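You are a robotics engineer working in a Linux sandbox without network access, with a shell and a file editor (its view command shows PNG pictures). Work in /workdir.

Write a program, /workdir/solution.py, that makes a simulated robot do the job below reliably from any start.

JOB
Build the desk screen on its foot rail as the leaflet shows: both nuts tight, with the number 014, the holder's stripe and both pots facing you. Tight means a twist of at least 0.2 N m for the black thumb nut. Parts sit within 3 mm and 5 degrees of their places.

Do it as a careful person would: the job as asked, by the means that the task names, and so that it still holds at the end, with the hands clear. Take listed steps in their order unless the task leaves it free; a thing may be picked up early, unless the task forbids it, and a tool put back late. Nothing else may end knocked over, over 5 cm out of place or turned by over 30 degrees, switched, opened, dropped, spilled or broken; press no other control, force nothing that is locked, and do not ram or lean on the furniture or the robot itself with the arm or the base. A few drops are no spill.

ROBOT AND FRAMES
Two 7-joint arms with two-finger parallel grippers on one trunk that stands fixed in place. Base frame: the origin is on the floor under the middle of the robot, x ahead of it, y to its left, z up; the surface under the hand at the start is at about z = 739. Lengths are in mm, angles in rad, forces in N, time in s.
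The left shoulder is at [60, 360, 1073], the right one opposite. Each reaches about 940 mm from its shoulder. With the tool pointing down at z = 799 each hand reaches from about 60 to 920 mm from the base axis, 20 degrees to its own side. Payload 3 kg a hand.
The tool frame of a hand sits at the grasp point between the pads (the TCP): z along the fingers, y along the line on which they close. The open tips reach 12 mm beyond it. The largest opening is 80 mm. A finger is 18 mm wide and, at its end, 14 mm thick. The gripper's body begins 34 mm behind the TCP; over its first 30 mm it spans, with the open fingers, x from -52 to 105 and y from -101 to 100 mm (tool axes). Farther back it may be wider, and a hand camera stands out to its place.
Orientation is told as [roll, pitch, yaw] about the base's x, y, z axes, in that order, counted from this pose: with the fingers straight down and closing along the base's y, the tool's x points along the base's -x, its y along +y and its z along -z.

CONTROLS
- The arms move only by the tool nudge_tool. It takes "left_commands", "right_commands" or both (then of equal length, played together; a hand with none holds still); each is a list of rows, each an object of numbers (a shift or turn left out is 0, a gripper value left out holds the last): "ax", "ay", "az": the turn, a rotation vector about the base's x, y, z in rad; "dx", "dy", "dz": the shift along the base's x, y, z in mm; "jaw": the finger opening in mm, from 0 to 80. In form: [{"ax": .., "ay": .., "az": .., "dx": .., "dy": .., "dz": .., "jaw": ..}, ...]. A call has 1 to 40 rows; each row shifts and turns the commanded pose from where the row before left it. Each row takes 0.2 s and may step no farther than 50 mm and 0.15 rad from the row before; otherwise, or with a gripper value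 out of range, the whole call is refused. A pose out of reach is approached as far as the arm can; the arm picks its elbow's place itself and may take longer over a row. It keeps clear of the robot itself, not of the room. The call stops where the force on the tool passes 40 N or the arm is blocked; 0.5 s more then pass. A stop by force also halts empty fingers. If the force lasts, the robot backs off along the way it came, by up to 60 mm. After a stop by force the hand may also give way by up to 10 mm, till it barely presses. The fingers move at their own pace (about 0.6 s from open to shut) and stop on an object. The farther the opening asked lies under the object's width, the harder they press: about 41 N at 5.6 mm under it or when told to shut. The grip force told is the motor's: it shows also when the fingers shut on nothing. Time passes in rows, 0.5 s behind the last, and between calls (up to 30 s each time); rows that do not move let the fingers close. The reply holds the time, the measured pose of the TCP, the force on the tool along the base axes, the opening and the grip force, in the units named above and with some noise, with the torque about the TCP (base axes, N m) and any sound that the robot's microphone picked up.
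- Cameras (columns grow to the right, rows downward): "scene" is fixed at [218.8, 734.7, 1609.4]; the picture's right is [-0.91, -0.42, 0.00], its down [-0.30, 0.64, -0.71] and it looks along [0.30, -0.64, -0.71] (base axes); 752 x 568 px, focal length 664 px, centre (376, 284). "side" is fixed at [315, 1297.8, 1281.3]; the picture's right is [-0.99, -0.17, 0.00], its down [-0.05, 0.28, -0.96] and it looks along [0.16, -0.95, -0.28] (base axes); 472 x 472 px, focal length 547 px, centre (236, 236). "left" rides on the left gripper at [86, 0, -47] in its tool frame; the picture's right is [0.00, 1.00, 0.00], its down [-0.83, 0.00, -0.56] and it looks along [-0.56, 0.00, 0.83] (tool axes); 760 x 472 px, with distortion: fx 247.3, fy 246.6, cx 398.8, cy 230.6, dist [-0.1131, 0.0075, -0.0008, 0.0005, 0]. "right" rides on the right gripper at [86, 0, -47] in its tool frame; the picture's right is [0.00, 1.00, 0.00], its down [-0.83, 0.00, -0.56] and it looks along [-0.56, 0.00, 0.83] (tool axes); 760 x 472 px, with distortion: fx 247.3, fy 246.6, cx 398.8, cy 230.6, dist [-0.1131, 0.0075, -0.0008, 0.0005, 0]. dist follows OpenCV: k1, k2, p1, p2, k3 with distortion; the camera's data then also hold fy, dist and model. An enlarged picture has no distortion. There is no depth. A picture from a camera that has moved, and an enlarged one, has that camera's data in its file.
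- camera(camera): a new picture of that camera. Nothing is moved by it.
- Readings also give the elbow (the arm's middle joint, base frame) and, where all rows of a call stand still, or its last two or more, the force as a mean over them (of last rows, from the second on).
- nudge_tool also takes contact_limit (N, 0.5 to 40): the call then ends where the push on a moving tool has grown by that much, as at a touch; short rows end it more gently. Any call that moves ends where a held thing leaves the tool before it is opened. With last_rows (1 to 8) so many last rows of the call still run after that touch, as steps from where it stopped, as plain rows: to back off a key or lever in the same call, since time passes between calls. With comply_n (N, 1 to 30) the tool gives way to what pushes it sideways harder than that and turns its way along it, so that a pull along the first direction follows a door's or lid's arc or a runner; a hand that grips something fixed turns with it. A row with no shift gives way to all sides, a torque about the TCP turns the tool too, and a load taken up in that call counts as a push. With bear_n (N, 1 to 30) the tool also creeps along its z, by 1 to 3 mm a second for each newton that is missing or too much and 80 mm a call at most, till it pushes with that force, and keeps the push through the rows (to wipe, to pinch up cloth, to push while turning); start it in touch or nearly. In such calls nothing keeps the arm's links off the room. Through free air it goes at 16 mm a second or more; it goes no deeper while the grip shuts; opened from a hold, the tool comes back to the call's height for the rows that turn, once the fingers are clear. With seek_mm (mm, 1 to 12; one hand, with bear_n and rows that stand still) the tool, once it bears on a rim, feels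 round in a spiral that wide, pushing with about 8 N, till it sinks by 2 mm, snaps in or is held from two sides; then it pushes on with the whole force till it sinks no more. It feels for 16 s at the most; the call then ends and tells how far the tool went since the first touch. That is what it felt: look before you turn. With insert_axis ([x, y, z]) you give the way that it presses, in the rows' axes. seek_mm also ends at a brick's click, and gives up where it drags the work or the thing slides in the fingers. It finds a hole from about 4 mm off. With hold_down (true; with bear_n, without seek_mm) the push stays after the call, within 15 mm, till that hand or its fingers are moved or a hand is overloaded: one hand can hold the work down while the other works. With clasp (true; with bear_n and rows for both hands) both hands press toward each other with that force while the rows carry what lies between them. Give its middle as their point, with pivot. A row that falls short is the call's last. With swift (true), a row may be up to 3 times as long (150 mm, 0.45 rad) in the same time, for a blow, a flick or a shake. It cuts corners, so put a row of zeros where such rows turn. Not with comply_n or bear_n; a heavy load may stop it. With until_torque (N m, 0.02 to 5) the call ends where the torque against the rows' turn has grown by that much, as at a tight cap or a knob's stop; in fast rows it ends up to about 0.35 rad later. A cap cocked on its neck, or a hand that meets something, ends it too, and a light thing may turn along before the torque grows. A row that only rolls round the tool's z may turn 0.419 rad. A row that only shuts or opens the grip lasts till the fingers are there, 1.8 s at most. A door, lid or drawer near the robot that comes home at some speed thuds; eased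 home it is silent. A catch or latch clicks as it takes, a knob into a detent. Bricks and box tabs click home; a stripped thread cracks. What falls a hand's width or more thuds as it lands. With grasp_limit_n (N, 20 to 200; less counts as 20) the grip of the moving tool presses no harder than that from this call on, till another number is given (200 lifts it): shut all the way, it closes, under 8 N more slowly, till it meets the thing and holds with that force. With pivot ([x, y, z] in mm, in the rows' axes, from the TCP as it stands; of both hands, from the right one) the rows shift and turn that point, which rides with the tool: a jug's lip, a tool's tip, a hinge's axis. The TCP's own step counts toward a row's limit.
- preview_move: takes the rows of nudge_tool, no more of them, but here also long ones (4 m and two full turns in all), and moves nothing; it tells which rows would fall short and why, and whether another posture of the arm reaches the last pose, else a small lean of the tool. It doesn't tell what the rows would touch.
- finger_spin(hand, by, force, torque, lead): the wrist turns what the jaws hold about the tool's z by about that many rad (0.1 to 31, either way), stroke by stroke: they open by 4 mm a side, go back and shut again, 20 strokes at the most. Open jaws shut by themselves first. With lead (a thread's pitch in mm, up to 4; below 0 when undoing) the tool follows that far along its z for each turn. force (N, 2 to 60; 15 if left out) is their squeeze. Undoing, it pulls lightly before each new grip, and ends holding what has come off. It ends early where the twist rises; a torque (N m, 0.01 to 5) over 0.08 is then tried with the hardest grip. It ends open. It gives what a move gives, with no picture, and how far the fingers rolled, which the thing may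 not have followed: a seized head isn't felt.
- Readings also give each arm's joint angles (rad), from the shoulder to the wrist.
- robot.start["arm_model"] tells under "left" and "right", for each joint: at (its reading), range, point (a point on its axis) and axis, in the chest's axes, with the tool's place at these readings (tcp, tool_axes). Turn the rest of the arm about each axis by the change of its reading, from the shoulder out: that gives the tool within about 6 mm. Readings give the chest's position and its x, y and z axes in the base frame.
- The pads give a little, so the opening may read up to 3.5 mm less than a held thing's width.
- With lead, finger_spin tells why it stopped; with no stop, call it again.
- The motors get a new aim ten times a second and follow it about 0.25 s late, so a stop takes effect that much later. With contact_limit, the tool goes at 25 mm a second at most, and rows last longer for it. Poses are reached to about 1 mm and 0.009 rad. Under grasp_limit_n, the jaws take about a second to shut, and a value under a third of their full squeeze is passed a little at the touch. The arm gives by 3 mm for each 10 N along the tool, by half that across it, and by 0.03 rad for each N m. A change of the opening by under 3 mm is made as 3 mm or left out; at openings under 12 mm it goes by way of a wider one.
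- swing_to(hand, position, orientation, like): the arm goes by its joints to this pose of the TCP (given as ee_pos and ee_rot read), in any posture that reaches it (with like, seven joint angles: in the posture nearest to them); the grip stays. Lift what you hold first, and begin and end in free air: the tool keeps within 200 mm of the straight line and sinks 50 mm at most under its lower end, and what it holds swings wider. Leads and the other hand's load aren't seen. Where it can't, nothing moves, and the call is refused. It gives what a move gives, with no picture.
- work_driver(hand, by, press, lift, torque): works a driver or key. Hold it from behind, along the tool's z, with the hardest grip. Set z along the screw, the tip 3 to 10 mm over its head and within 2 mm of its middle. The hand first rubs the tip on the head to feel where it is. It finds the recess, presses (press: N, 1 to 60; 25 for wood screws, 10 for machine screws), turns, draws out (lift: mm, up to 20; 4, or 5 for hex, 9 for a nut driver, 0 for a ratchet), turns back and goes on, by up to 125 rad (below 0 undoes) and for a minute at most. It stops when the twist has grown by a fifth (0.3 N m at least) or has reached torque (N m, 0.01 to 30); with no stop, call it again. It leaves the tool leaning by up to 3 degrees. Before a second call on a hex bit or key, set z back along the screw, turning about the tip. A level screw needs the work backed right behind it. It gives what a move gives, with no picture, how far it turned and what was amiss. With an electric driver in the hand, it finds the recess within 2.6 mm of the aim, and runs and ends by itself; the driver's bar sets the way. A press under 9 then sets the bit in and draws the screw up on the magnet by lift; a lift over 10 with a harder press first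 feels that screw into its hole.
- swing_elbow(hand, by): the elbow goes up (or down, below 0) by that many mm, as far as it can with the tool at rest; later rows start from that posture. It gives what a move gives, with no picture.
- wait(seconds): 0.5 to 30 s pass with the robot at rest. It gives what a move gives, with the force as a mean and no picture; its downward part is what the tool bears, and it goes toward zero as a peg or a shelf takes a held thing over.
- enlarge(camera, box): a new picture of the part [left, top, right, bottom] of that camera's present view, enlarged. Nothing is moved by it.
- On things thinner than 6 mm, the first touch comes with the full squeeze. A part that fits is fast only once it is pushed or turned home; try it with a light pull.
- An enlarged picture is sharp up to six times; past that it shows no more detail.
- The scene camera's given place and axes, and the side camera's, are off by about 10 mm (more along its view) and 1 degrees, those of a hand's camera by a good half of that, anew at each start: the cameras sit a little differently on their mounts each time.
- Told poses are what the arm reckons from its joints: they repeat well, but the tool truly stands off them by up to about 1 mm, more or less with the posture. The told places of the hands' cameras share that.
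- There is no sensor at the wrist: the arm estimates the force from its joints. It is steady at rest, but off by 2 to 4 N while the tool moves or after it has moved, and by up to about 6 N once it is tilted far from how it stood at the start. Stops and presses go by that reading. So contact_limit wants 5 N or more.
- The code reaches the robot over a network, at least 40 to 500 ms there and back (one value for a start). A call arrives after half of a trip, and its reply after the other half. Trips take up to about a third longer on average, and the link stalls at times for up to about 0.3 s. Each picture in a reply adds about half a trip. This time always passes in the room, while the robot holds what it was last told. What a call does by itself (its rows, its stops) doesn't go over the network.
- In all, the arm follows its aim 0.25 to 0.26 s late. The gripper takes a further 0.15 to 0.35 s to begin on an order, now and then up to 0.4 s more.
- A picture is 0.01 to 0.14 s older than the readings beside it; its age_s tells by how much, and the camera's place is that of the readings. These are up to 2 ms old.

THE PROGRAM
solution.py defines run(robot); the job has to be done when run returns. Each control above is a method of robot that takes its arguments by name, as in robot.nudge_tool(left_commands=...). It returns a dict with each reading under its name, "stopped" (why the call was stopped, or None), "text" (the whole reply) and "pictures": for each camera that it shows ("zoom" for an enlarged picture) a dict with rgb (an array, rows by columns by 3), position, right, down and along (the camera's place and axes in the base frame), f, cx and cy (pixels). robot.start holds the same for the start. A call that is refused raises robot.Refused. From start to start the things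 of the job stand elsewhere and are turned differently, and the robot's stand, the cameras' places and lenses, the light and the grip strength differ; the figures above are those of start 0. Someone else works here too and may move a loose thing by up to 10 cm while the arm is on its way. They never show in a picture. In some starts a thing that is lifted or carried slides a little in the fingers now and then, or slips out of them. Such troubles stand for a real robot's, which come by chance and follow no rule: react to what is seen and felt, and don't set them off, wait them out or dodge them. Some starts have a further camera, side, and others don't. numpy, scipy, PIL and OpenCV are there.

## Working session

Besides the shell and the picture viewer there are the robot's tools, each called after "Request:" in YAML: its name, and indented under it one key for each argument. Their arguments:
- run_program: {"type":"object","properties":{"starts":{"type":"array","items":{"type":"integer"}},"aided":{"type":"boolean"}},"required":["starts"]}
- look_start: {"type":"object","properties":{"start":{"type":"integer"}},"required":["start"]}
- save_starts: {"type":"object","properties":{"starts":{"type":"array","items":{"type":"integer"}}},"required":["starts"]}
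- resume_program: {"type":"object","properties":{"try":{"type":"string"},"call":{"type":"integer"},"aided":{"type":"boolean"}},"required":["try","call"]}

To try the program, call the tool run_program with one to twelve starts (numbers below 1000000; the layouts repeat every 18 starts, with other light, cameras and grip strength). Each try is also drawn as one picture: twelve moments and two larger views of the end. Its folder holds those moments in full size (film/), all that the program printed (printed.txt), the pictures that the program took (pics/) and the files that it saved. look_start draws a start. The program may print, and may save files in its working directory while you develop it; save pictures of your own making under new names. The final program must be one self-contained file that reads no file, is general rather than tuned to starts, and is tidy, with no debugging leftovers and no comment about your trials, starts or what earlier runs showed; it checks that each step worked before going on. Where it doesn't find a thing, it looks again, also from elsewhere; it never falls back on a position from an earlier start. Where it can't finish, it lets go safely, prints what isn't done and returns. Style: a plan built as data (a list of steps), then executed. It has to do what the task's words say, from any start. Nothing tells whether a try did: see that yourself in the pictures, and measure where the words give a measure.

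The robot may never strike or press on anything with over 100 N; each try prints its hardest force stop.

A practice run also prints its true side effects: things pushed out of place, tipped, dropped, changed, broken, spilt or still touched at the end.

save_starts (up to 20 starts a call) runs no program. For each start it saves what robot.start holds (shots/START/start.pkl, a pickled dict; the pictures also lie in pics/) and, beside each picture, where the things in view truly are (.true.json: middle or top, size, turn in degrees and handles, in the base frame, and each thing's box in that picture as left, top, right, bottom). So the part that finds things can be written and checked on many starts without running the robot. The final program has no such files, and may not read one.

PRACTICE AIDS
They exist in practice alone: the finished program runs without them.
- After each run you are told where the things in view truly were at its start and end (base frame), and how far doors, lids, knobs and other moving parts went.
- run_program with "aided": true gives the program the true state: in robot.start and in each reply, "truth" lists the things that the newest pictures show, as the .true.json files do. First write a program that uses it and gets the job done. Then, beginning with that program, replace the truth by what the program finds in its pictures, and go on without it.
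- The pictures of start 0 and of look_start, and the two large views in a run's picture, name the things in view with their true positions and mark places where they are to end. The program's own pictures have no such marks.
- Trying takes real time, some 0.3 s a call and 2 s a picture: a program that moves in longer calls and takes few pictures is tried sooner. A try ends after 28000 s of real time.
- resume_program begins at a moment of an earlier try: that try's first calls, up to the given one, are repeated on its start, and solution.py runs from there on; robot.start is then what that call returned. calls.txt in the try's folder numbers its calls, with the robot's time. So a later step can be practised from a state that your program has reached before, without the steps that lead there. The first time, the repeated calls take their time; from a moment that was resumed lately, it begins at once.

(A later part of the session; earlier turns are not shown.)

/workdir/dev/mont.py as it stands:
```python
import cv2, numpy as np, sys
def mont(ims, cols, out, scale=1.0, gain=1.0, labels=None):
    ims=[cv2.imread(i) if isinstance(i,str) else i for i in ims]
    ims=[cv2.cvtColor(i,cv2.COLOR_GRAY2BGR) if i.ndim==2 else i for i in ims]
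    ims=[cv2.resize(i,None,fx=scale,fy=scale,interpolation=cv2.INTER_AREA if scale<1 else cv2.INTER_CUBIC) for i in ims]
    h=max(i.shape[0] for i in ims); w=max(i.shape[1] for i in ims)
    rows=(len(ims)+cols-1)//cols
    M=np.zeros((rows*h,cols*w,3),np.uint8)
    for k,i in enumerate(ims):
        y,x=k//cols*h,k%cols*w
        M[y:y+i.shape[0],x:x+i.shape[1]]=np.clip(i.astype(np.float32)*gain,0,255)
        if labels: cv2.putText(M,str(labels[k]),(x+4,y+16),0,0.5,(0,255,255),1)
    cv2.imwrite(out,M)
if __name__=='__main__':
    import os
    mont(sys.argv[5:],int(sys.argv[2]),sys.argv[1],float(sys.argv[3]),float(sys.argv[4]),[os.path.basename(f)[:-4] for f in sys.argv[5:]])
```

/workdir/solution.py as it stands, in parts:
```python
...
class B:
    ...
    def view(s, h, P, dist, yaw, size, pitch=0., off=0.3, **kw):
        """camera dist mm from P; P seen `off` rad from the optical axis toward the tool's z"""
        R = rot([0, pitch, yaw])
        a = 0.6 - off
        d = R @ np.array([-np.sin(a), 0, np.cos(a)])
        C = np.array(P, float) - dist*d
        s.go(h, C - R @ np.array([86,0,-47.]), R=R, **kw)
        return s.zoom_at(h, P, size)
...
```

View /workdir/tmp/a.png

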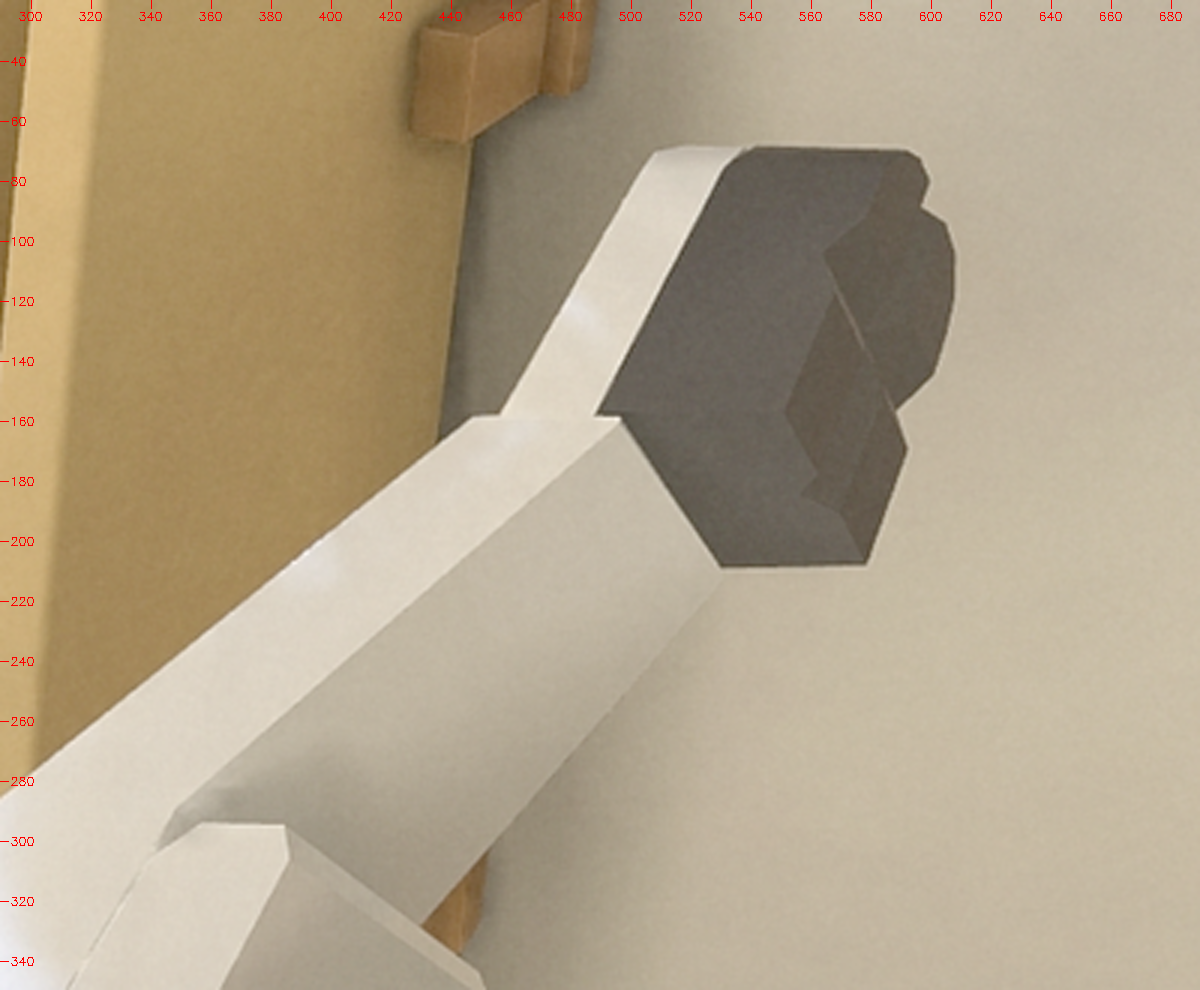

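```bash
cd /workdir
python3 - <<'EOF'
import pickle,numpy as np,glob
for s in [0,1,2,3,7,18,19,36,1000,1001]:
    st=pickle.load(open(f'shots/{s}/start.pkl','rb'))
    for h in ('left','right'):
        m=st['arm_model'][h]; p=st['pictures'][h]
        R=np.array(m['tool_axes']).T; t=np.array(m['tcp'])+st['chest position']
        A=np.array([p['right'],p['down'],p['along']])
        print(s,h[0],np.round(R.T@(p['position']-np.array(st[h+'_ee_pos'])),1),np.round(A[2]@R,4),p['f'],p['cx'],p['cy'],p['rgb'].shape, np.round(t-st[h+'_ee_pos'],1), st[h+'_ee_pos'])
EOF
mkdir -p dev/src; cat > dev/src/10_geometry.py <<'EOF'
# ---------------------------------------------------------------- poses and boxes

X, Y, Z = np.eye(3)


def unit(v):
    v = np.asarray(v, float)
    return v / (np.linalg.norm(v, axis=-1, keepdims=True) + 1e-12)


def pose(p=(0, 0, 0), R=None):
    """A 4 x 4 pose from a place and a rotation matrix."""
    T = np.eye(4)
    T[:3, 3] = p
    if R is not None:
        T[:3, :3] = R
    return T


def turn(rotvec):
    return cv2.Rodrigues(np.asarray(rotvec, float))[0]


def rotvec(R):
    return Rotation.from_matrix(R).as_rotvec()


def inverse(T):
    return pose(-T[:3, :3].T @ T[:3, 3], T[:3, :3].T)


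def apply(T, points):
    return np.asarray(points, float) @ T[:3, :3].T + T[:3, 3]


def shifted(T, step):
    """The pose moved by a step in base axes."""
    return pose(step) @ T


def twisted(T, about, by):
    """The pose turned by a rotation vector (base axes) round a point."""
    return pose(about, turn(by)) @ pose(-np.asarray(about, float)) @ T


def frame(z, y):
    """The rotation with that z axis and its y axis as near as can be to y."""
    z = unit(z)
    x = unit(np.cross(y, z))
    return np.column_stack([x, np.cross(z, x), z])


def between(A, B, share):
    w = rotvec(B[:3, :3] @ A[:3, :3].T)
    return pose(A[:3, 3] + share * (B[:3, 3] - A[:3, 3]), turn(share * w) @ A[:3, :3])


def apart(A, B):
    """Distance and angle between two poses."""
    cosine = (np.trace(A[:3, :3].T @ B[:3, :3]) - 1) / 2
    return np.linalg.norm(A[:3, 3] - B[:3, 3]), np.arccos(np.clip(cosine, -1, 1))


class Boxes:
    """Oriented boxes: middles (n, 3), axes as columns (n, 3, 3) and half sizes (n, 3)."""

    def __init__(self, middle=(), axes=(), half=()):
        self.middle = np.reshape(middle, (-1, 3)).astype(float)
        self.axes = np.reshape(axes, (-1, 3, 3)).astype(float)
        self.half = np.reshape(half, (-1, 3)).astype(float)

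    @staticmethod
    def spanning(corners):
        """Upright boxes from pairs of opposite corners."""
        corners = np.reshape(corners, (-1, 2, 3))
        return Boxes(corners.mean(1), [np.eye(3)] * len(corners), np.ptp(corners, axis=1) / 2)

    @staticmethod
    def join(many):
        many = list(many) + [Boxes()]
        return Boxes(*(np.concatenate([getattr(b, key) for b in many]) for key in ("middle", "axes", "half")))

    def __len__(self):
        return len(self.middle)

    def __getitem__(self, which):
        return Boxes(self.middle[which], self.axes[which], self.half[which])

    def at(self, T):
        return Boxes(apply(T, self.middle), T[:3, :3] @ self.axes, self.half)

    def grown(self, by):
        return Boxes(self.middle, self.axes, np.maximum(self.half + by, 0.01))

    def corners(self):
        signs = np.array(list(itertools.product((-1, 1), repeat=3)))
        return self.middle[:, None] + np.einsum("bij,bkj->bki", self.axes, signs * self.half[:, None])

    def contain(self, points):
        """For each point and box, whether the point is inside."""
        local = np.einsum("pbi,bij->pbj", points[:, None] - self.middle, self.axes)
        return (np.abs(local) <= self.half).all(-1)

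    def crossing(self, eye, points):
        """Where the rays from the eye (0) to the points (1) enter and leave each box."""
        start = np.einsum("bi,bij->bj", eye - self.middle, self.axes)
        way = np.einsum("pi,bij->pbj", points - eye, self.axes) + 1e-9
        a, b = (-self.half - start) / way, (self.half - start) / way
        return np.minimum(a, b).max(-1), np.maximum(a, b).min(-1)

    def hide(self, eye, points):
        """Which points are hidden from the eye."""
        if not len(self) or not len(points):
            return np.zeros(len(points), bool)
        enter, leave = self.crossing(eye, points)
        return ((enter < leave) & (enter < 1) & (leave > 0)).any(1)

    def gaps(self, other, far=60.0):
        """For each box the gap to the nearest of the other boxes, by separating axes (at most far)."""
        result = np.full(len(self), far)
        if not len(self) or not len(other):
            return result
        offset = self.middle[:, None] - other.middle
        outside = np.abs(np.einsum("abi,bij->abj", offset, other.axes)) - other.half
        rough = np.linalg.norm(np.maximum(outside, 0), axis=-1) - np.linalg.norm(self.half, axis=1)[:, None]
        i, j = np.nonzero(rough < far)
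        A, B = self.axes[i].transpose(0, 2, 1), other.axes[j].transpose(0, 2, 1)
        mixed = np.cross(A[:, :, None], B[:, None]).reshape(-1, 9, 3)
        tests = unit(np.concatenate([A, B, mixed], 1))
        gap = np.abs(tests @ offset[i, j][:, :, None])[..., 0]
        gap -= (np.abs(tests @ self.axes[i]) * self.half[i][:, None]).sum(-1)
        gap -= (np.abs(tests @ other.axes[j]) * other.half[j][:, None]).sum(-1)
        gap[np.linalg.norm(tests, axis=-1) < 0.5] = -1e9
        np.minimum.at(result, i, gap.max(1, initial=-1e9))
        return result
EOF
cat > dev/src/00_head.py <<'EOF'
"""Builds the desk screen on its foot rail as the leaflet shows."""
import itertools
from dataclasses import dataclass, field

import cv2
import numpy as np
from scipy import ndimage
from scipy.spatial.transform import Rotation
EOF
cat > dev/src/20_shape.py <<'EOF'
# ---------------------------------------------------------------- shapes

COLOURS = GREY, BLACK, BLUE, GREEN, ORANGE, WOOD, WHITE = range(7)


class Shape:
    """A solid of blocks and rods less some cuts, with samples of its edges and of its coloured faces.

    An edge sample is a row: point, direction, the normals of its two faces, the radius of its rounding.
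    A face sample is a row: point, normal, colour, the weight it has in a match.
    """

    STEP = 1.25

    def __init__(self, blocks, cuts=(), rods=(), marks=()):
        """blocks: (corner, corner, rounding, colour); cuts: (corner, corner); rods along z: (x, y, z0, z1,
        radius, colour); marks on a face: (outline, normal, colour)."""
        spans = [b[:2] for b in blocks] + [((x - r, y - r, z0), (x + r, y + r, z1)) for x, y, z0, z1, r, _ in rods]
        self.boxes = Boxes.spanning(spans)
        self.cuts = Boxes.spanning(cuts)
        self.opaque = self.boxes.grown(-0.5)
        self.opaque.half[len(blocks):, :2] *= 0.72
        self.hull = Boxes.spanning([self.boxes.corners().min((0, 1)), self.boxes.corners().max((0, 1))])
        self.middle = self.boxes.middle[0]
        edges = [self._box_edges(box, b[2]) for box, b in zip(self.boxes, blocks)]
        edges += [self._box_edges(box, 0.0) for box in self.cuts]
        edges += [self._rod_edges(*rod[:5]) for rod in rods]
        edges += [self.line(a, b, n, n) for outline, n, _ in marks for a, b in zip(outline, np.roll(outline, 1, 0))]
        self.edges = np.concatenate(edges)
        colours = [b[3] for b in blocks] + [rod[5] for rod in rods]
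        faces = [self._box_faces(box, colour, marks) for box, colour in zip(self.opaque.grown(0.5), colours)]
        faces += [[np.r_[np.mean(outline, 0), normal, colour, 4]] for outline, normal, colour in marks]
        self.faces = np.concatenate(faces)

    @classmethod
    def line(cls, a, b, n1, n2, radius=0.0, trim=0.0):
        a, b = np.asarray(a, float), np.asarray(b, float)
        length = np.linalg.norm(b - a)
        count = max(1, round((length - 2 * trim) / cls.STEP))
        share = (trim + (np.arange(count) + 0.5) / count * (length - 2 * trim)) / length
        return np.c_[a + share[:, None] * (b - a), np.tile(np.r_[unit(b - a), n1, n2, radius], (count, 1))]

    def filled(self, points):
        return self.boxes.contain(points).any(1) & ~self.cuts.contain(points).any(1)

    def _box_edges(self, box, rounding):
        """The stretches of a box's edges that are edges of the whole solid."""
        middle, half, rows = box.middle[0], box.half[0], []
        radii = np.broadcast_to(rounding, 3)
        for k, a, b in itertools.product(range(3), (-1, 1), (-1, 1)):
            along, u, v = np.roll(np.eye(3), -k, 0)
            at = middle + (a * u + b * v) * half
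            samples = self.line(at - along * half, at + along * half, a * u, b * v, radii[k], radii.max())
            ways = np.array([u + v, u - v, -u + v, -u - v])
            full = np.array([self.filled(samples[:, :3] + 0.2 * way) for way in ways]).T
            convex, concave = full.sum(1) == 1, full.sum(1) == 3
            out = np.where(convex[:, None], -ways[full.argmax(1)], ways[full.argmin(1)])
            samples[:, 6:9], samples[:, 9:12] = out * u, out * v
            samples[concave, 12] = 0
            rows.append(samples[convex | concave])
        return np.concatenate(rows)

    def _rod_edges(self, x, y, z0, z1, radius):
        rows = [self.line((x + a * radius, y + b * radius, z0), (x + a * radius, y + b * radius, z1),
                          a * X, b * Y, -radius, 1.0) for a in (-1, 1) for b in (-1, 1)]
        angles = np.linspace(0, 2 * np.pi, max(16, round(2 * np.pi * radius / self.STEP)), endpoint=False)
        for z, end in ((z0, -Z), (z1, Z)):
            for out in np.c_[np.cos(angles), np.sin(angles), 0 * angles]:
                rows.append([np.r_[(x, y, z) + radius * out, np.cross(Z, out), out, end, 0.0]])
        return np.concatenate(rows)

    def _box_faces(self, box, colour, marks):
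        middle, half, rows = box.middle[0], box.half[0], []
        counts = np.clip(np.round(half / 7), 1, 14).astype(int)
        for k, side in itertools.product(range(3), (-1, 1)):
            grid = [[side] if i == k else ((np.arange(n) + 0.5) / n * 2 - 1) for i, n in enumerate(counts)]
            points = middle + np.array(list(itertools.product(*grid))) * half
            normal = side * np.eye(3)[k]
            bare = ~self.cuts.grown(1.5).contain(points).any(1) & ~self.filled(points + 2 * half.min() * normal)
            for outline, _, _ in marks:
                bare &= ~Boxes.spanning([np.min(outline, 0), np.max(outline, 0)]).grown(1.5).contain(points)[:, 0]
            rows += [np.r_[p, normal, colour, 1 if colour != BLACK else 2] for p in points[bare]]
        return np.reshape(rows, (-1, 8))

    def hides(self, eye, points):
        """Which points (in the shape's frame) it hides from the eye; its cuts let the sight through."""
        enter, leave = self.opaque.crossing(eye, points)
        leave = np.minimum(leave, 1)
        blocked = (enter < leave) & (leave > 0)
        if len(self.cuts):
            opens, closes = self.cuts.grown(0.6).crossing(eye, points)
            blocked &= ~((opens[:, None] <= enter[..., None]) & (closes[:, None] >= leave[..., None])).any(-1)
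        return blocked.any(1)

    def outline(self, eye, edges):
        """Where the edge samples show from the eye, how blurred they are, and which of them can be seen."""
        point, along, n1, n2, radius = edges[:, :3], edges[:, 3:6], edges[:, 6:9], edges[:, 9:12], edges[:, 12:]
        round_rod, radius = radius[:, 0] < 0, np.abs(radius)
        axis = point - radius * (n1 + n2)
        sight = unit(eye - axis)
        f1, f2 = (sight * n1).sum(1), (sight * n2).sum(1)
        rim = (f1 > 0) != (f2 > 0)
        out = unit(np.cross(along, sight))
        out *= np.sign((out * (n1 + n2)).sum(1))[:, None]
        shown = axis + radius * np.where(rim[:, None], out, unit(n1 + n2))
        seen = (rim | ((f1 > 0.1) & (f2 > 0.1) & ~round_rod)) & (np.abs((sight * along).sum(1)) < 0.97)
        seen &= rim | (radius[:, 0] < 2)
        seen[seen] = ~self.hides(eye, shown[seen])
        return shown, np.where(rim, 0.0, 0.6 * radius[:, 0]), seen
EOF
cat > dev/src/30_fit.py <<'EOF'
# ---------------------------------------------------------------- pictures and edge fitting

class View:
    """An undistorted picture with the pose of its camera (columns: right, down, along) in the base frame."""

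    def __init__(self, picture, camera, tool=None, screens=None):
        self.rgb = np.ascontiguousarray(picture["rgb"])
        self.smooth = cv2.GaussianBlur(self.rgb.astype(np.float32), (0, 0), 0.8)
        self.f, self.centre = picture["f"], np.array([picture["cx"], picture["cy"]]) - 0.5
        self.size = np.array(self.rgb.shape[1::-1])
        self.camera, self.eye, self.tool = camera, camera[:3, 3], tool
        self.screens = screens or Boxes()

    def project(self, points):
        """Pixels and depths of points in the base frame."""
        local = (points - self.eye) @ self.camera[:3, :3]
        depth = local[..., 2]
        return self.f * local[..., :2] / np.maximum(depth, 1)[..., None] + self.centre, depth

    def rays(self, pixels):
        local = (pixels - self.centre) / self.f
        return unit(np.concatenate([local, np.ones_like(local[..., :1])], -1) @ self.camera[:3, :3].T)

    def shows(self, pixels, depth, margin=2):
        return (depth > 20) & ((pixels > margin) & (pixels < self.size - 1 - margin)).all(-1)


class EdgeSearch:
    """The steps in a picture that lie across a shape's edges, out to some reach (mm) on both sides."""

    SPAN = 12

    def __init__(self, shape, T, view, reach, others):
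        eye = apply(inverse(T), view.eye)
        pixels, depth = view.project(apply(T, shape.edges[:, :3]))
        inside = np.nonzero(view.shows(pixels, depth))[0]
        stride = max(1, round(3 * np.median(depth[inside]) / view.f), len(inside) // 900) if len(inside) else 1
        edges = shape.edges[inside[::stride]]
        points, blur, seen = shape.outline(eye, edges)
        points = apply(T, points)
        seen[seen] = ~Boxes.join([others, view.screens]).hide(view.eye, points[seen])
        self.points, self.blur, self.rows = points[seen], blur[seen], inside[::stride][seen]
        along = edges[seen, 3:6] @ T[:3, :3].T
        self.across = unit(np.cross(along, self.points - view.eye))
        pixels, _ = view.project(self.points)
        tangent = unit(view.project(self.points + 0.1 * along)[0] - pixels)
        normal = tangent[:, ::-1] * (1, -1)
        gain = ((view.project(self.points + 0.1 * self.across)[0] - pixels) * normal).sum(1) / 0.1
        self.pixel = 1 / np.abs(gain)
        self.offset = self.strength = np.zeros((0, 1))
        if len(pixels):
            self._find_steps(view, pixels, tangent, normal * np.sign(gain)[:, None], reach)

    def _find_steps(self, view, pixels, tangent, normal, reach):
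        pitch = np.maximum(0.7, reach / self.pixel / (self.SPAN - 2))[:, None]
        places = np.arange(-self.SPAN, self.SPAN + 1) * pitch
        grid = pixels[:, None] + places[..., None] * normal[:, None]
        profile = sum(cv2.remap(view.smooth, (grid + k * tangent[:, None]).astype(np.float32), None,
                                cv2.INTER_LINEAR, borderMode=cv2.BORDER_REPLICATE) for k in (-2.4, -0.8, 0.8, 2.4)) / 4
        light = (profile[:, 2:] + profile[:, :-2]).mean(-1) / 2
        step = np.linalg.norm(profile[:, 2:] - profile[:, :-2], axis=-1) / (light + 25)
        before, here, after = step[:, :-2], step[:, 1:-1], step[:, 2:]
        peak = (here >= before) & (here > after)
        fine = np.where(peak, 0.5 * (after - before) / (2 * here - before - after + 1e-9), 0)
        self.offset = (places[:, 2:-2] + fine * pitch) * self.pixel[:, None]
        self.strength = np.where(peak, here ** 2 / (here ** 2 + 0.045 ** 2) * (0.6 + 0.4 * np.minimum(here / 0.3, 1)), 0)


def edge_targets(search, moved, spread):
    """For samples moved by that much: how far they should go on, how surely, and how well they match."""
    variance = spread ** 2 + search.blur ** 2 + (0.6 * search.pixel) ** 2
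    miss = search.offset - moved[:, None]
    like = search.strength * np.exp(-0.5 * miss ** 2 / variance[:, None])
    match = like.sum(1)
    return (like * miss).sum(1) / (match + 1e-9), match / (match + 0.12) / variance, np.minimum(match, 1)


@dataclass
class Fit:
    pose: np.ndarray
    support: float = 0.0      # the share of the edges in sight that the pictures show
    samples: int = 0
    doubt: np.ndarray = None  # covariance of the shift and the turn, in the shape's own axes


def fit_pose(shape, T, views, reach, leeway=None, others=None, start=None):
    """Lays a shape's edges on those in the pictures, from the pose start (or T) on.

    leeway: how far it may shift (mm) and turn (rad) from T along and about its own axes.
    """
    leeway = np.array([30, 30, 30, 0.3, 0.3, 0.3] if leeway is None else leeway, float)
    stiffness = np.diag(1 / leeway ** 2)
    now, others = (T if start is None else start), others or Boxes()
    for last in (False, False, False, True):
        searches = [EdgeSearch(shape, now, view, reach, others) for view in views]
        searches = [s for s in searches if len(s.points)]
        if not searches:
            return Fit(now, doubt=np.diag(leeway ** 2))
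        found = searches[0]
        for key in ("points", "across", "blur", "pixel", "offset", "strength"):
            setattr(found, key, np.concatenate([getattr(s, key) for s in searches]))
        across = found.across @ now[:3, :3]
        slope = np.c_[across, np.cross(apply(inverse(now), found.points) - shape.middle, across)]
        gone = inverse(T) @ now
        gone = np.r_[apply(gone, shape.middle) - shape.middle, rotvec(gone[:3, :3])]
        change = np.zeros(6)
        for spread in np.geomspace(reach / 2, max(0.15, reach / 6), 10):
            miss, weight, match = edge_targets(found, slope @ change, spread)
            normal = (slope.T * weight) @ slope / 8 + stiffness
            change += np.linalg.solve(normal, slope.T @ (weight * miss) / 8 - stiffness @ (gone + change))
        now = now @ pose(shape.middle + change[:3], turn(change[3:])) @ pose(-shape.middle)
        if not last:
            reach = max(0.9, reach / 2.2, min(reach, np.abs(slope @ change).max()))
    match = edge_targets(found, slope @ change, 0.3)[2]
    return Fit(now, float(match.mean()), len(match), np.linalg.inv(normal))
EOF
cat > dev/lib.py <<'EOF'
import glob, json, os, sys, time, pickle
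_src=''.join(open(f).read()+'\n\n' for f in sorted(glob.glob('/workdir/dev/src/*.py')))
open('/workdir/tmp/_all.py','w').write(_src)
exec(compile(_src,'/workdir/tmp/_all.py','exec'))
from mont import mont
np.set_printoptions(precision=2,suppress=True,linewidth=170)
def loadpic(f):
    d=json.load(open(f[:-4]+'.json')); d={k:(np.array(v) if isinstance(v,list) else v) for k,v in d.items()}
    d['rgb']=cv2.imread(f)[...,::-1].copy(); return d
def told(d):
    A=np.column_stack([d['right'],d['down'],d['along']]); u,_,vt=np.linalg.svd(A); return pose(d['position'],u@vt)
def draw(view, items, gain=1.5, others=None, zoom=1):
    im=np.clip(view.rgb[...,::-1]*float(gain),0,255).astype(np.uint8).copy()
    if zoom!=1: im=cv2.resize(im,None,fx=zoom,fy=zoom,interpolation=cv2.INTER_CUBIC)
    for k,(shape,T) in enumerate(items):
        p,_,seen=shape.outline(apply(inverse(T),view.eye),shape.edges)
        P=apply(T,p[seen])
        if others is not None: P=P[~others.hide(view.eye,P)]
        px,d=view.project(P); ok=view.shows(px,d)
        col=[(0,0,255),(255,0,255),(255,255,0),(0,255,0),(255,80,0)][k%5]
        for u,v in (px[ok]+0.5)*zoom-0.5: cv2.circle(im,(int(u*16),int(v*16)),8,col,-1,cv2.LINE_AA,4)
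    return im
EOF
```

```text
0 l [ 85.   -0.1 -48.3] [-0.5636 -0.0012  0.826 ] 247.3 398.8 230.6 (472, 760, 3) [ 0.  -0.3 -0.1] [531.1, 105.2, 1114.9]
0 r [ 85.7   0.3 -46.5] [-0.5633 -0.001   0.8262] 247.3 398.8 230.6 (472, 760, 3) [-0.1 -0.1 -0.2] [488.2, -301.4, 1057.7]
1 l [ 85.3   0.1 -48.8] [-0.5609  0.0014  0.8279] 247.3 398.8 230.6 (472, 760, 3) [-0.1  0.   0.1] [547.0, 244.7, 1068.2]
1 r [ 85.6   0.3 -46.5] [-0.561   0.0015  0.8279] 247.3 398.8 230.6 (472, 760, 3) [ 0.   0.3 -0.1] [600.7, -353.9, 1089.9]
2 l [ 84.7  -0.1 -48.1] [-0.5636  0.0015  0.8261] 247.3 398.8 230.6 (472, 760, 3) [ 0.5  0.1 -0.3] [501.8, 123.6, 1035.2]
2 r [ 85.7   0.4 -46.7] [-0.5634  0.0015  0.8261] 247.3 398.8 230.6 (472, 760, 3) [ 0.2  0.3 -0.1] [593.0, -310.7, 1027.0]
3 l [ 85.2   0.2 -48.3] [-5.621e-01  6.000e-04  8.271e-01] 247.3 398.8 230.6 (472, 760, 3) [-0.1  0.4  0. ] [581.5, 247.7, 1131.0]
3 r [ 85.6   0.4 -46.5] [-5.617e-01  3.000e-04  8.274e-01] 247.3 398.8 230.6 (472, 760, 3) [0.2 0.4 0.1] [587.7, -255.8, 1053.5]
7 l [ 84.8   0.1 -48.4] [-5.631e-01 -4.000e-04  8.265e-01] 247.3 398.8 230.6 (472, 760, 3) [ 0.4 -0.2  0. ] [559.5, 258.1, 1040.0]
7 r [ 85.8   0.3 -46.6] [-5.632e-01 -5.000e-04  8.264e-01] 247.3 398.8 230.6 (472, 760, 3) [0. 0. 0.] [597.1, -174.1, 1068.2]
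18 l [ 85.2   0.1 -48.3] [-5.607e-01  8.000e-04  8.281e-01] 247.3 398.8 230.6 (472, 760, 3) [-0.1  0.   0. ] [334.2, 40.2, 1119.1]
18 r [ 85.5   0.3 -46.8] [-5.609e-01  8.000e-04  8.280e-01] 247.3 398.8 230.6 (472, 760, 3) [-0.1  0.1  0.2] [482.7, -358.4, 1111.0]
19 l [ 85.1  -0.  -48.6] [-0.5628  0.0017  0.8265] 247.3 398.8 230.6 (472, 760, 3) [ 0.  -0.1 -0.2] [553.0, 234.0, 1044.2]
19 r [ 85.8   0.3 -46.6] [-0.5628  0.0017  0.8266] 247.3 398.8 230.6 (472, 760, 3) [-0.1  0.2 -0.3] [579.2, -229.1, 1068.6]
36 l [ 84.7   0.3 -48.6] [-5.615e-01 -3.000e-04  8.274e-01] 247.3 398.8 230.6 (472, 760, 3) [0.1 0.1 0.1] [480.1, 66.9, 1036.5]
36 r [ 85.5   0.  -46.9] [-5.617e-01 -2.000e-04  8.273e-01] 247.3 398.8 230.6 (472, 760, 3) [ 0.  -0.1  0.2] [451.5, -289.0, 1142.5]
1000 l [ 85.    0.2 -48.5] [-5.621e-01 -4.000e-04  8.271e-01] 247.3 398.8 230.6 (472, 760, 3) [0.  0.1 0. ] [598.6, 259.5, 1039.4]
1000 r [ 85.4   0.1 -46.4] [-5.622e-01 -6.000e-04  8.270e-01] 247.3 398.8 230.6 (472, 760, 3) [ 0.2 -0.1 -0.1] [533.7, -261.6, 1107.1]
1001 l [ 84.8   0.1 -48.3] [-5.613e-01 -8.000e-04  8.277e-01] 247.3 398.8 230.6 (472, 760, 3) [ 0.1 -0.1 -0.1] [507.7, 109.5, 1111.5]
1001 r [ 85.7   0.5 -46.9] [-5.613e-01 -8.000e-04  8.276e-01] 247.3 398.8 230.6 (472, 760, 3) [-0.1 -0.   0. ] [556.7, -325.2, 1104.7]
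```

```bash
cd /workdir; cat > dev/meas.py <<'EOF'
from lib import *
class Wire(Shape):
    def __init__(s, segs):
        s.edges=np.concatenate([Shape.line(a,b,X,X,0,0.5) for a,b in segs]); s.middle=np.zeros(3)
    def outline(s,eye,edges): return edges[:,:3], np.zeros(len(edges)), np.ones(len(edges),bool)
def refine(par, free, build, views, reaches, prior={}, others=None, verbose=True):
    """build(par) -> per view list of (shape,T); free: list of keys; prior: key->sigma"""
    p0=dict(par); par=dict(par)
    for reach in reaches:
        base=build(par); S=[]
        for vi,(v,items) in enumerate(zip(views,base)):
            for ii,(sh,T) in enumerate(items):
                oth=Boxes.join([o.opaque.at(To) for jj,(o,To) in enumerate(items) if jj!=ii and hasattr(o,'opaque')])
                s=EdgeSearch(sh,T,v,reach,oth)
                if len(s.points): S.append((vi,ii,s))
        def pts(b):
            out=[]
            for vi,ii,s in S:
                sh,T=b[vi][ii]
                if len(sh.edges)!=len(base[vi][ii][0].edges): return None
                e=sh.edges[s.rows]; eye=apply(inverse(T),views[vi].eye)
                hid=sh.hides if hasattr(sh,'opaque') else None
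                if hid: sh.hides=lambda e,p: np.zeros(len(p),bool)
                out.append((apply(T,sh.outline(eye,e)[0])*s.across).sum(1))
                if hid: del sh.hides
            return np.concatenate(out)
        r0=pts(base); J=[]
        for k in free:
            for eps in (1e-4,-1e-4):
                q=dict(par); q[k]+=eps; r=pts(build(q))
                if r is not None: break
            j=(r-r0)/eps; j[np.abs(j)>3000]=0; J.append(j)
        J=np.array(J).T
        f=S[0][2]; 
        class F: pass
        for key in ("blur","pixel","offset","strength"): setattr(F,key,np.concatenate([getattr(s,key) for _,_,s in S]))
        K=np.diag([1/prior.get(k,30)**2 for k in free]); gone=np.array([par[k]-p0[k] for k in free]); ch=np.zeros(len(free))
        for sp in np.geomspace(reach/2,max(0.08,reach/6),12):
            miss,w,m=edge_targets(F,J@ch,sp); N=(J.T*w)@J/8+K
            ch+=np.linalg.solve(N,J.T@(w*miss)/8-K@(gone+ch))
        for k,c in zip(free,ch): par[k]+=c
        if verbose: print('reach',reach,'match %.2f'%m.mean(),'rms %.3f'%np.sqrt((w*miss**2).sum()/w.sum()),len(m))
    return par, dict(zip(free,np.sqrt(np.diag(np.linalg.inv(N)))))
def six(par,n): return pose([par[n+k] for k in 'xyz'],turn([par[n+k] for k in 'abc']))
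EOF
cat > dev/m1.py <<'EOF'
from meas import *
from scipy.optimize import least_squares
F=sorted(glob.glob('/workdir/runs/008_start4/pics/*zoom.png'))[:12]
pics=[loadpic(f) for f in F]
a=0.597
MOUNT=pose([86,0,-47],np.column_stack([[0,1,0],[-np.cos(a),0,-np.sin(a)],[-np.sin(a),0,np.cos(a)]]))
views=[View(p,MOUNT) for p in pics]
mont([np.clip(255*(p['rgb'][...,::-1]/255.)**0.6*1.2,0,255).astype(np.uint8) for p in pics[:6]],2,'/workdir/tmp/a.png')
v=views[0]
def back(px,axis,val):
    r=v.rays(np.array(px,float)); return v.eye+r*(val-v.eye[axis])/r[axis]
for n,px,ax,val in [('A',(540,68.5),0,8),('B',(592,69.5),0,8),('C',(533,73),0,9),('D',(488,157),0,9),('E',(497,159),0,9),('F',(530,209),0,-9),('G',(578,208),0,-9),('H',(592,170),0,-9),('I',(508,70),0,9),('J',(457,157),0,9),('K',(447,159),0,9),('L',(297,280),0,9),('M',(348,290),0,9),('N',(432,326),0,-9),('O',(358,294),0,9),('P',(385,295),0,9)]: print(n,back(px,ax,val))
EOF
cd dev; python3 m1.py
```

```text
A [  8.   -47.74   7.44]
B [  8.   -38.43   7.24]
C [  9.   -47.95   5.85]
D [  9.   -48.21  -8.41]
E [  9.   -46.71  -8.71]
F [ -9.   -47.69  -8.08]
G [ -9.   -39.53  -7.93]
H [ -9.   -39.37  -1.7 ]
I [  9.   -52.59   6.45]
J [  9.   -52.87  -8.41]
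K [  9.   -54.2   -8.71]
L [  9.   -64.18 -23.48]
M [  9.   -57.02 -24.49]
N [ -9.   -54.89 -23.44]
O [  9.   -55.48 -24.88]
P [  9.   -52.09 -24.98]
```

View /workdir/tmp/a.png

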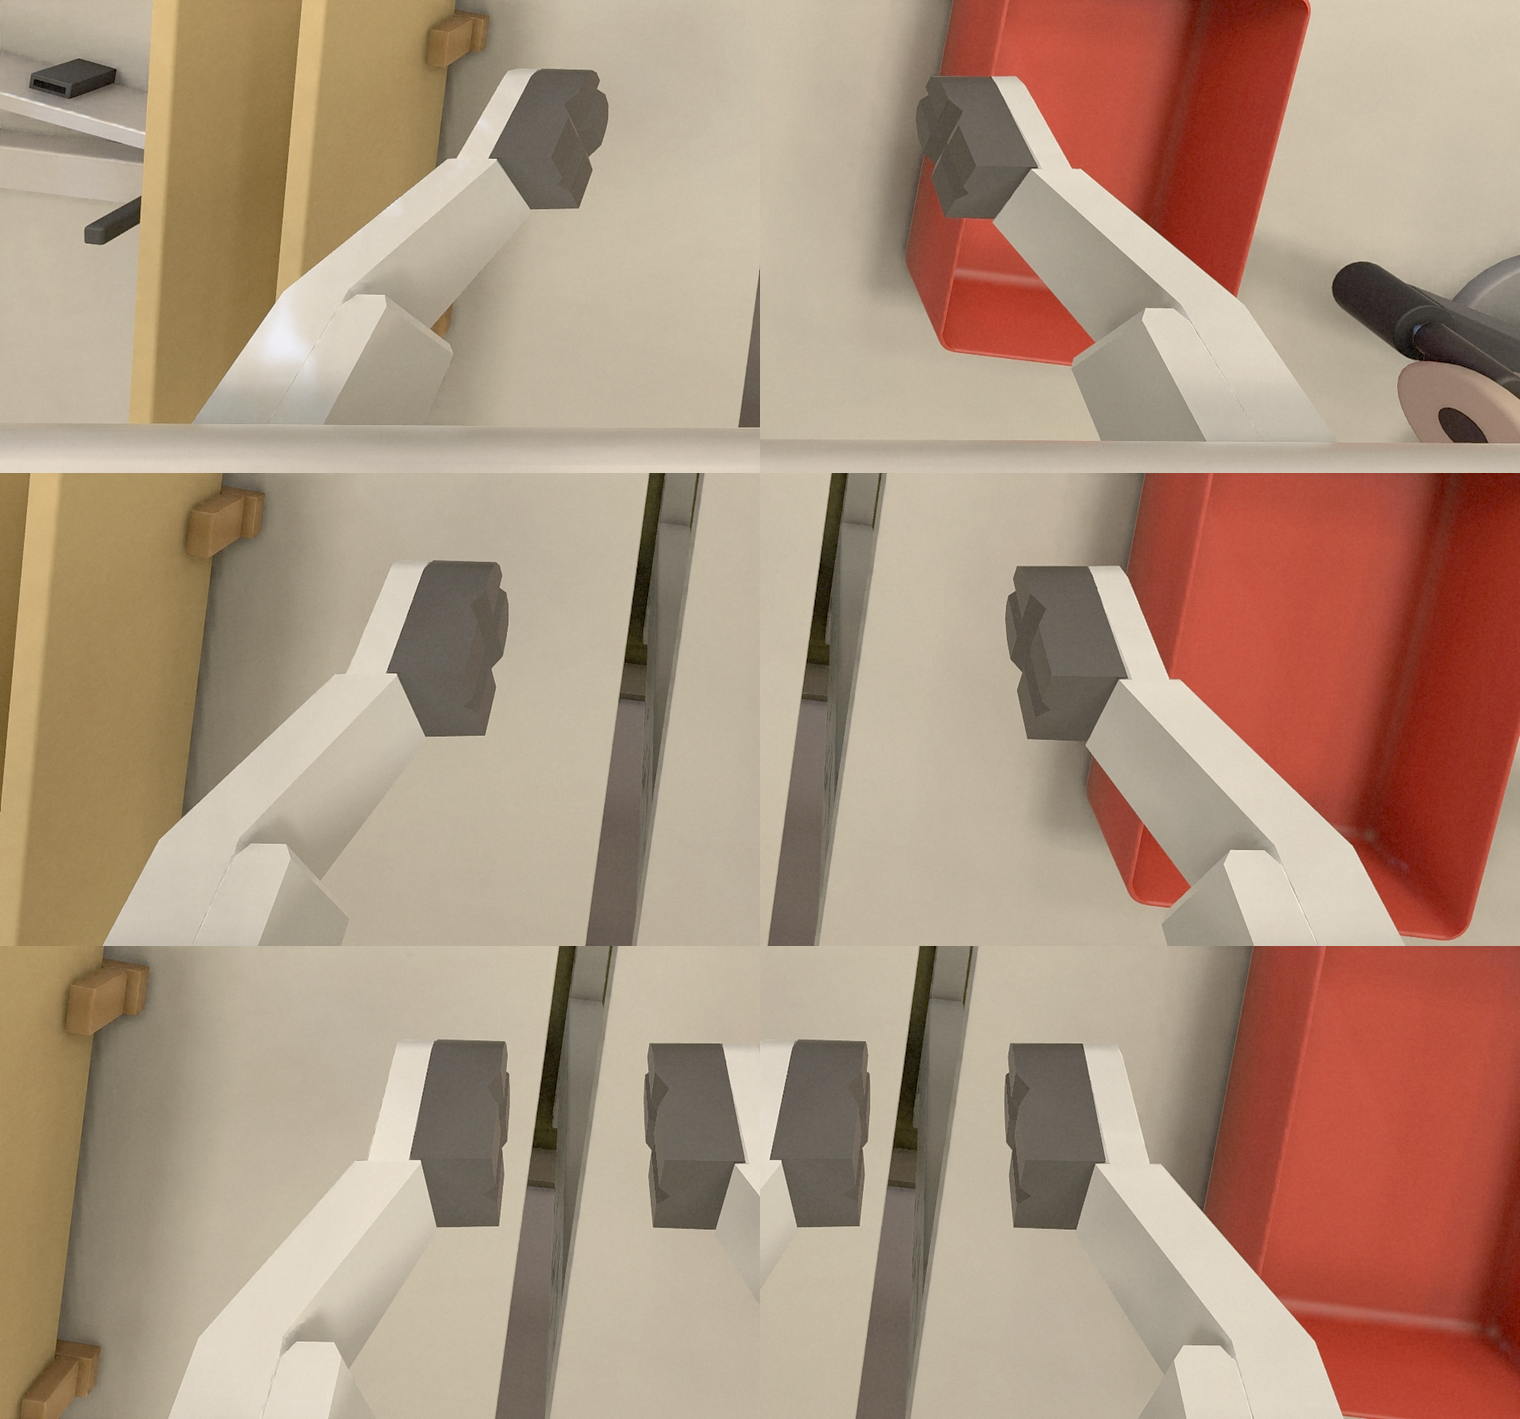

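```bash
cd /workdir/dev; cat > m1.py <<'EOF'
from meas import *
F=sorted(glob.glob('/workdir/runs/008_start4/pics/*zoom.png'))[:12]
pics=[loadpic(f) for f in F]
a=0.597
MOUNT=pose([86,0,-47],np.column_stack([[0,1,0],[-np.cos(a),0,-np.sin(a)],[-np.sin(a),0,np.cos(a)]]))
views=[View(p,MOUNT) for p in pics]
V0=dict(A=(8.5,8.2,7.2),B=(8.5,0,7.2),C=(9,8.4,5.85),D=(9,8.4,-8.4),E=(9,7.2,-8.5),F=(-9,8.2,-8.3),G=(-9,0,-8.3),H=(-9,0,-2),I=(9,13,6),J=(9,13.2,-8.4),K=(9,14.6,-8.7),L=(9,24.6,-23.5),M=(9,17.4,-24.5),N=(-9,15.3,-23.4),O=(9,15.9,-24.9),P=(9,12.5,-25),Q=(10.3,11.8,-25.3),R=(10.3,11.8,-31),S=(9.3,24.8,-23.9),T=(9.3,25,-33))
SEG=['AB','CD','EF','FG','GH','IJ','KL','EM','OP','QR','ST']
par={}
for sd in 'mp':
    for k,v in V0.items():
        for c,x in zip('xyz',v): par[sd+k+c]=float(x)
for h in 'lr':
    for c in 'xyzabc': par[h+c]=0.
def segs(par,jaw):
    out=[]
    for sd,sg in (('m',-1),('p',1)):
        P=lambda k: np.array([par[sd+k+'x'],sg*(jaw/2+par[sd+k+'y']),par[sd+k+'z']])
        out+=[(P(s[0]),P(s[1])) for s in SEG]
    return out
def build(par):
    W={j:Wire(segs(par,j)) for j in (80,50,20)}
    return [[(W[(80,50,20)[i%6//2]],six(par,'lr'[i//6]))] for i in range(12)]
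cam=[h+c for h in 'lr' for c in 'xyzabc']; pr={k:(5 if k[1] in 'xyz' else 0.02) for k in cam}
par,sd=refine(par,cam,build,views,[8,5,3,2,1],pr)
print({k:round(par[k],4) for k in cam})
vk=[k for k in par if k not in cam]
pr.update({k:0.6 for k in vk})
for s in 'mp':
    for k in ('Gy','Hy','By'): pr[s+k]=0.15
par,sd=refine(par,cam+vk,build,views,[1.5,1,0.7,0.5,0.4,0.3],pr)
print({k:round(par[k],4) for k in cam})
for k in V0: print(k,[round(par[s+k+c],2) for s in 'mp' for c in 'xyz'])
pickle.dump(par,open('/workdir/tmp/finger0.pkl','wb'))
b=build(par)
mont([draw(views[i],b[i],1.6) for i in (0,1,10,7)],2,'/workdir/tmp/a.png')
EOF
time python3 m1.py
```

```text
reach 8 match 0.81 rms 0.582 1262
reach 5 match 0.78 rms 0.440 1265
reach 3 match 0.82 rms 0.280 1266
reach 2 match 0.78 rms 0.227 1254
reach 1 match 0.60 rms 0.149 1255
{'lx': np.float64(-0.5447), 'ly': np.float64(0.1055), 'lz': np.float64(0.0535), 'la': np.float64(-0.0025), 'lb': np.float64(0.0132), 'lc': np.float64(0.0122), 'rx': np.float64(8.121), 'ry': np.float64(-2.4238), 'rz': np.float64(1.8434), 'ra': np.float64(-0.0041), 'rb': np.float64(0.0069), 'rc': np.float64(-0.0088)}
reach 1.5 match 0.94 rms 0.086 1256
reach 1 match 0.92 rms 0.065 1245
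reach 0.7 match 0.89 rms 0.054 1235
reach 0.5 match 0.88 rms 0.048 1235
reach 0.4 match 0.88 rms 0.047 1235
reach 0.3 match 0.88 rms 0.047 1235
{'lx': np.float64(-1.8694), 'ly': np.float64(0.0955), 'lz': np.float64(0.5478), 'la': np.float64(-0.0023), 'lb': np.float64(-0.0034), 'lc': np.float64(0.012), 'rx': np.float64(6.9082), 'ry': np.float64(-2.5117), 'rz': np.float64(2.2917), 'ra': np.float64(-0.0041), 'rb': np.float64(-0.0093), 'rc': np.float64(-0.0115)}
A [np.float64(8.3), np.float64(8.2), np.float64(7.39), np.float64(8.5), np.float64(8.2), np.float64(7.19)]
B [np.float64(8.2), np.float64(0.0), np.float64(7.26), np.float64(8.43), np.float64(0.0), np.float64(7.12)]
C [np.float64(8.71), np.float64(9.35), np.float64(5.85), np.float64(8.71), np.float64(9.34), np.float64(5.85)]
D [np.float64(8.62), np.float64(9.32), np.float64(-8.4), np.float64(8.67), np.float64(9.29), np.float64(-8.4)]
E [np.float64(8.91), np.float64(7.86), np.float64(-8.78), np.float64(8.77), np.float64(7.89), np.float64(-8.74)]
F [np.float64(-8.77), np.float64(8.13), np.float64(-8.23), np.float64(-8.68), np.float64(8.07), np.float64(-8.29)]
G [np.float64(-8.83), np.float64(0.02), np.float64(-7.99), np.float64(-8.87), np.float64(0.02), np.float64(-7.98)]
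H [np.float64(-9.0), np.float64(0.01), np.float64(-2.0), np.float64(-9.06), np.float64(-0.0), np.float64(-2.0)]
I [np.float64(9.0), np.float64(14.03), np.float64(6.0), np.float64(8.86), np.float64(14.16), np.float64(6.0)]
J [np.float64(8.92), np.float64(14.06), np.float64(-8.4), np.float64(8.82), np.float64(14.21), np.float64(-8.4)]
K [np.float64(9.15), np.float64(15.0), np.float64(-8.44), np.float64(9.16), np.float64(15.04), np.float64(-8.42)]
L [np.float64(9.37), np.float64(24.6), np.float64(-23.49), np.float64(9.25), np.float64(24.63), np.float64(-23.48)]
M [np.float64(9.36), np.float64(17.41), np.float64(-24.48), np.float64(9.32), np.float64(17.39), np.float64(-24.5)]
N [np.float64(-9.0), np.float64(15.3), np.float64(-23.4), np.float64(-9.0), np.float64(15.3), np.float64(-23.4)]
O [np.float64(8.93), np.float64(15.9), np.float64(-25.19), np.float64(8.91), np.float64(15.9), np.float64(-25.19)]
P [np.float64(8.95), np.float64(12.5), np.float64(-25.24), np.float64(8.93), np.float64(12.5), np.float64(-25.24)]
Q [np.float64(10.09), np.float64(11.76), np.float64(-25.29), np.float64(10.12), np.float64(11.69), np.float64(-25.29)]
R [np.float64(9.88), np.float64(11.37), np.float64(-30.96), np.float64(9.9), np.float64(11.34), np.float64(-30.96)]
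S [np.float64(9.78), np.float64(25.26), np.float64(-23.9), np.float64(9.72), np.float64(25.27), np.float64(-23.9)]
T [np.float64(9.71), np.float64(25.35), np.float64(-33.0), np.float64(9.64), np.float64(25.36), np.float64(-33.0)]
real	0m2.817s
user	0m3.548s
sys	0m0.144s
```

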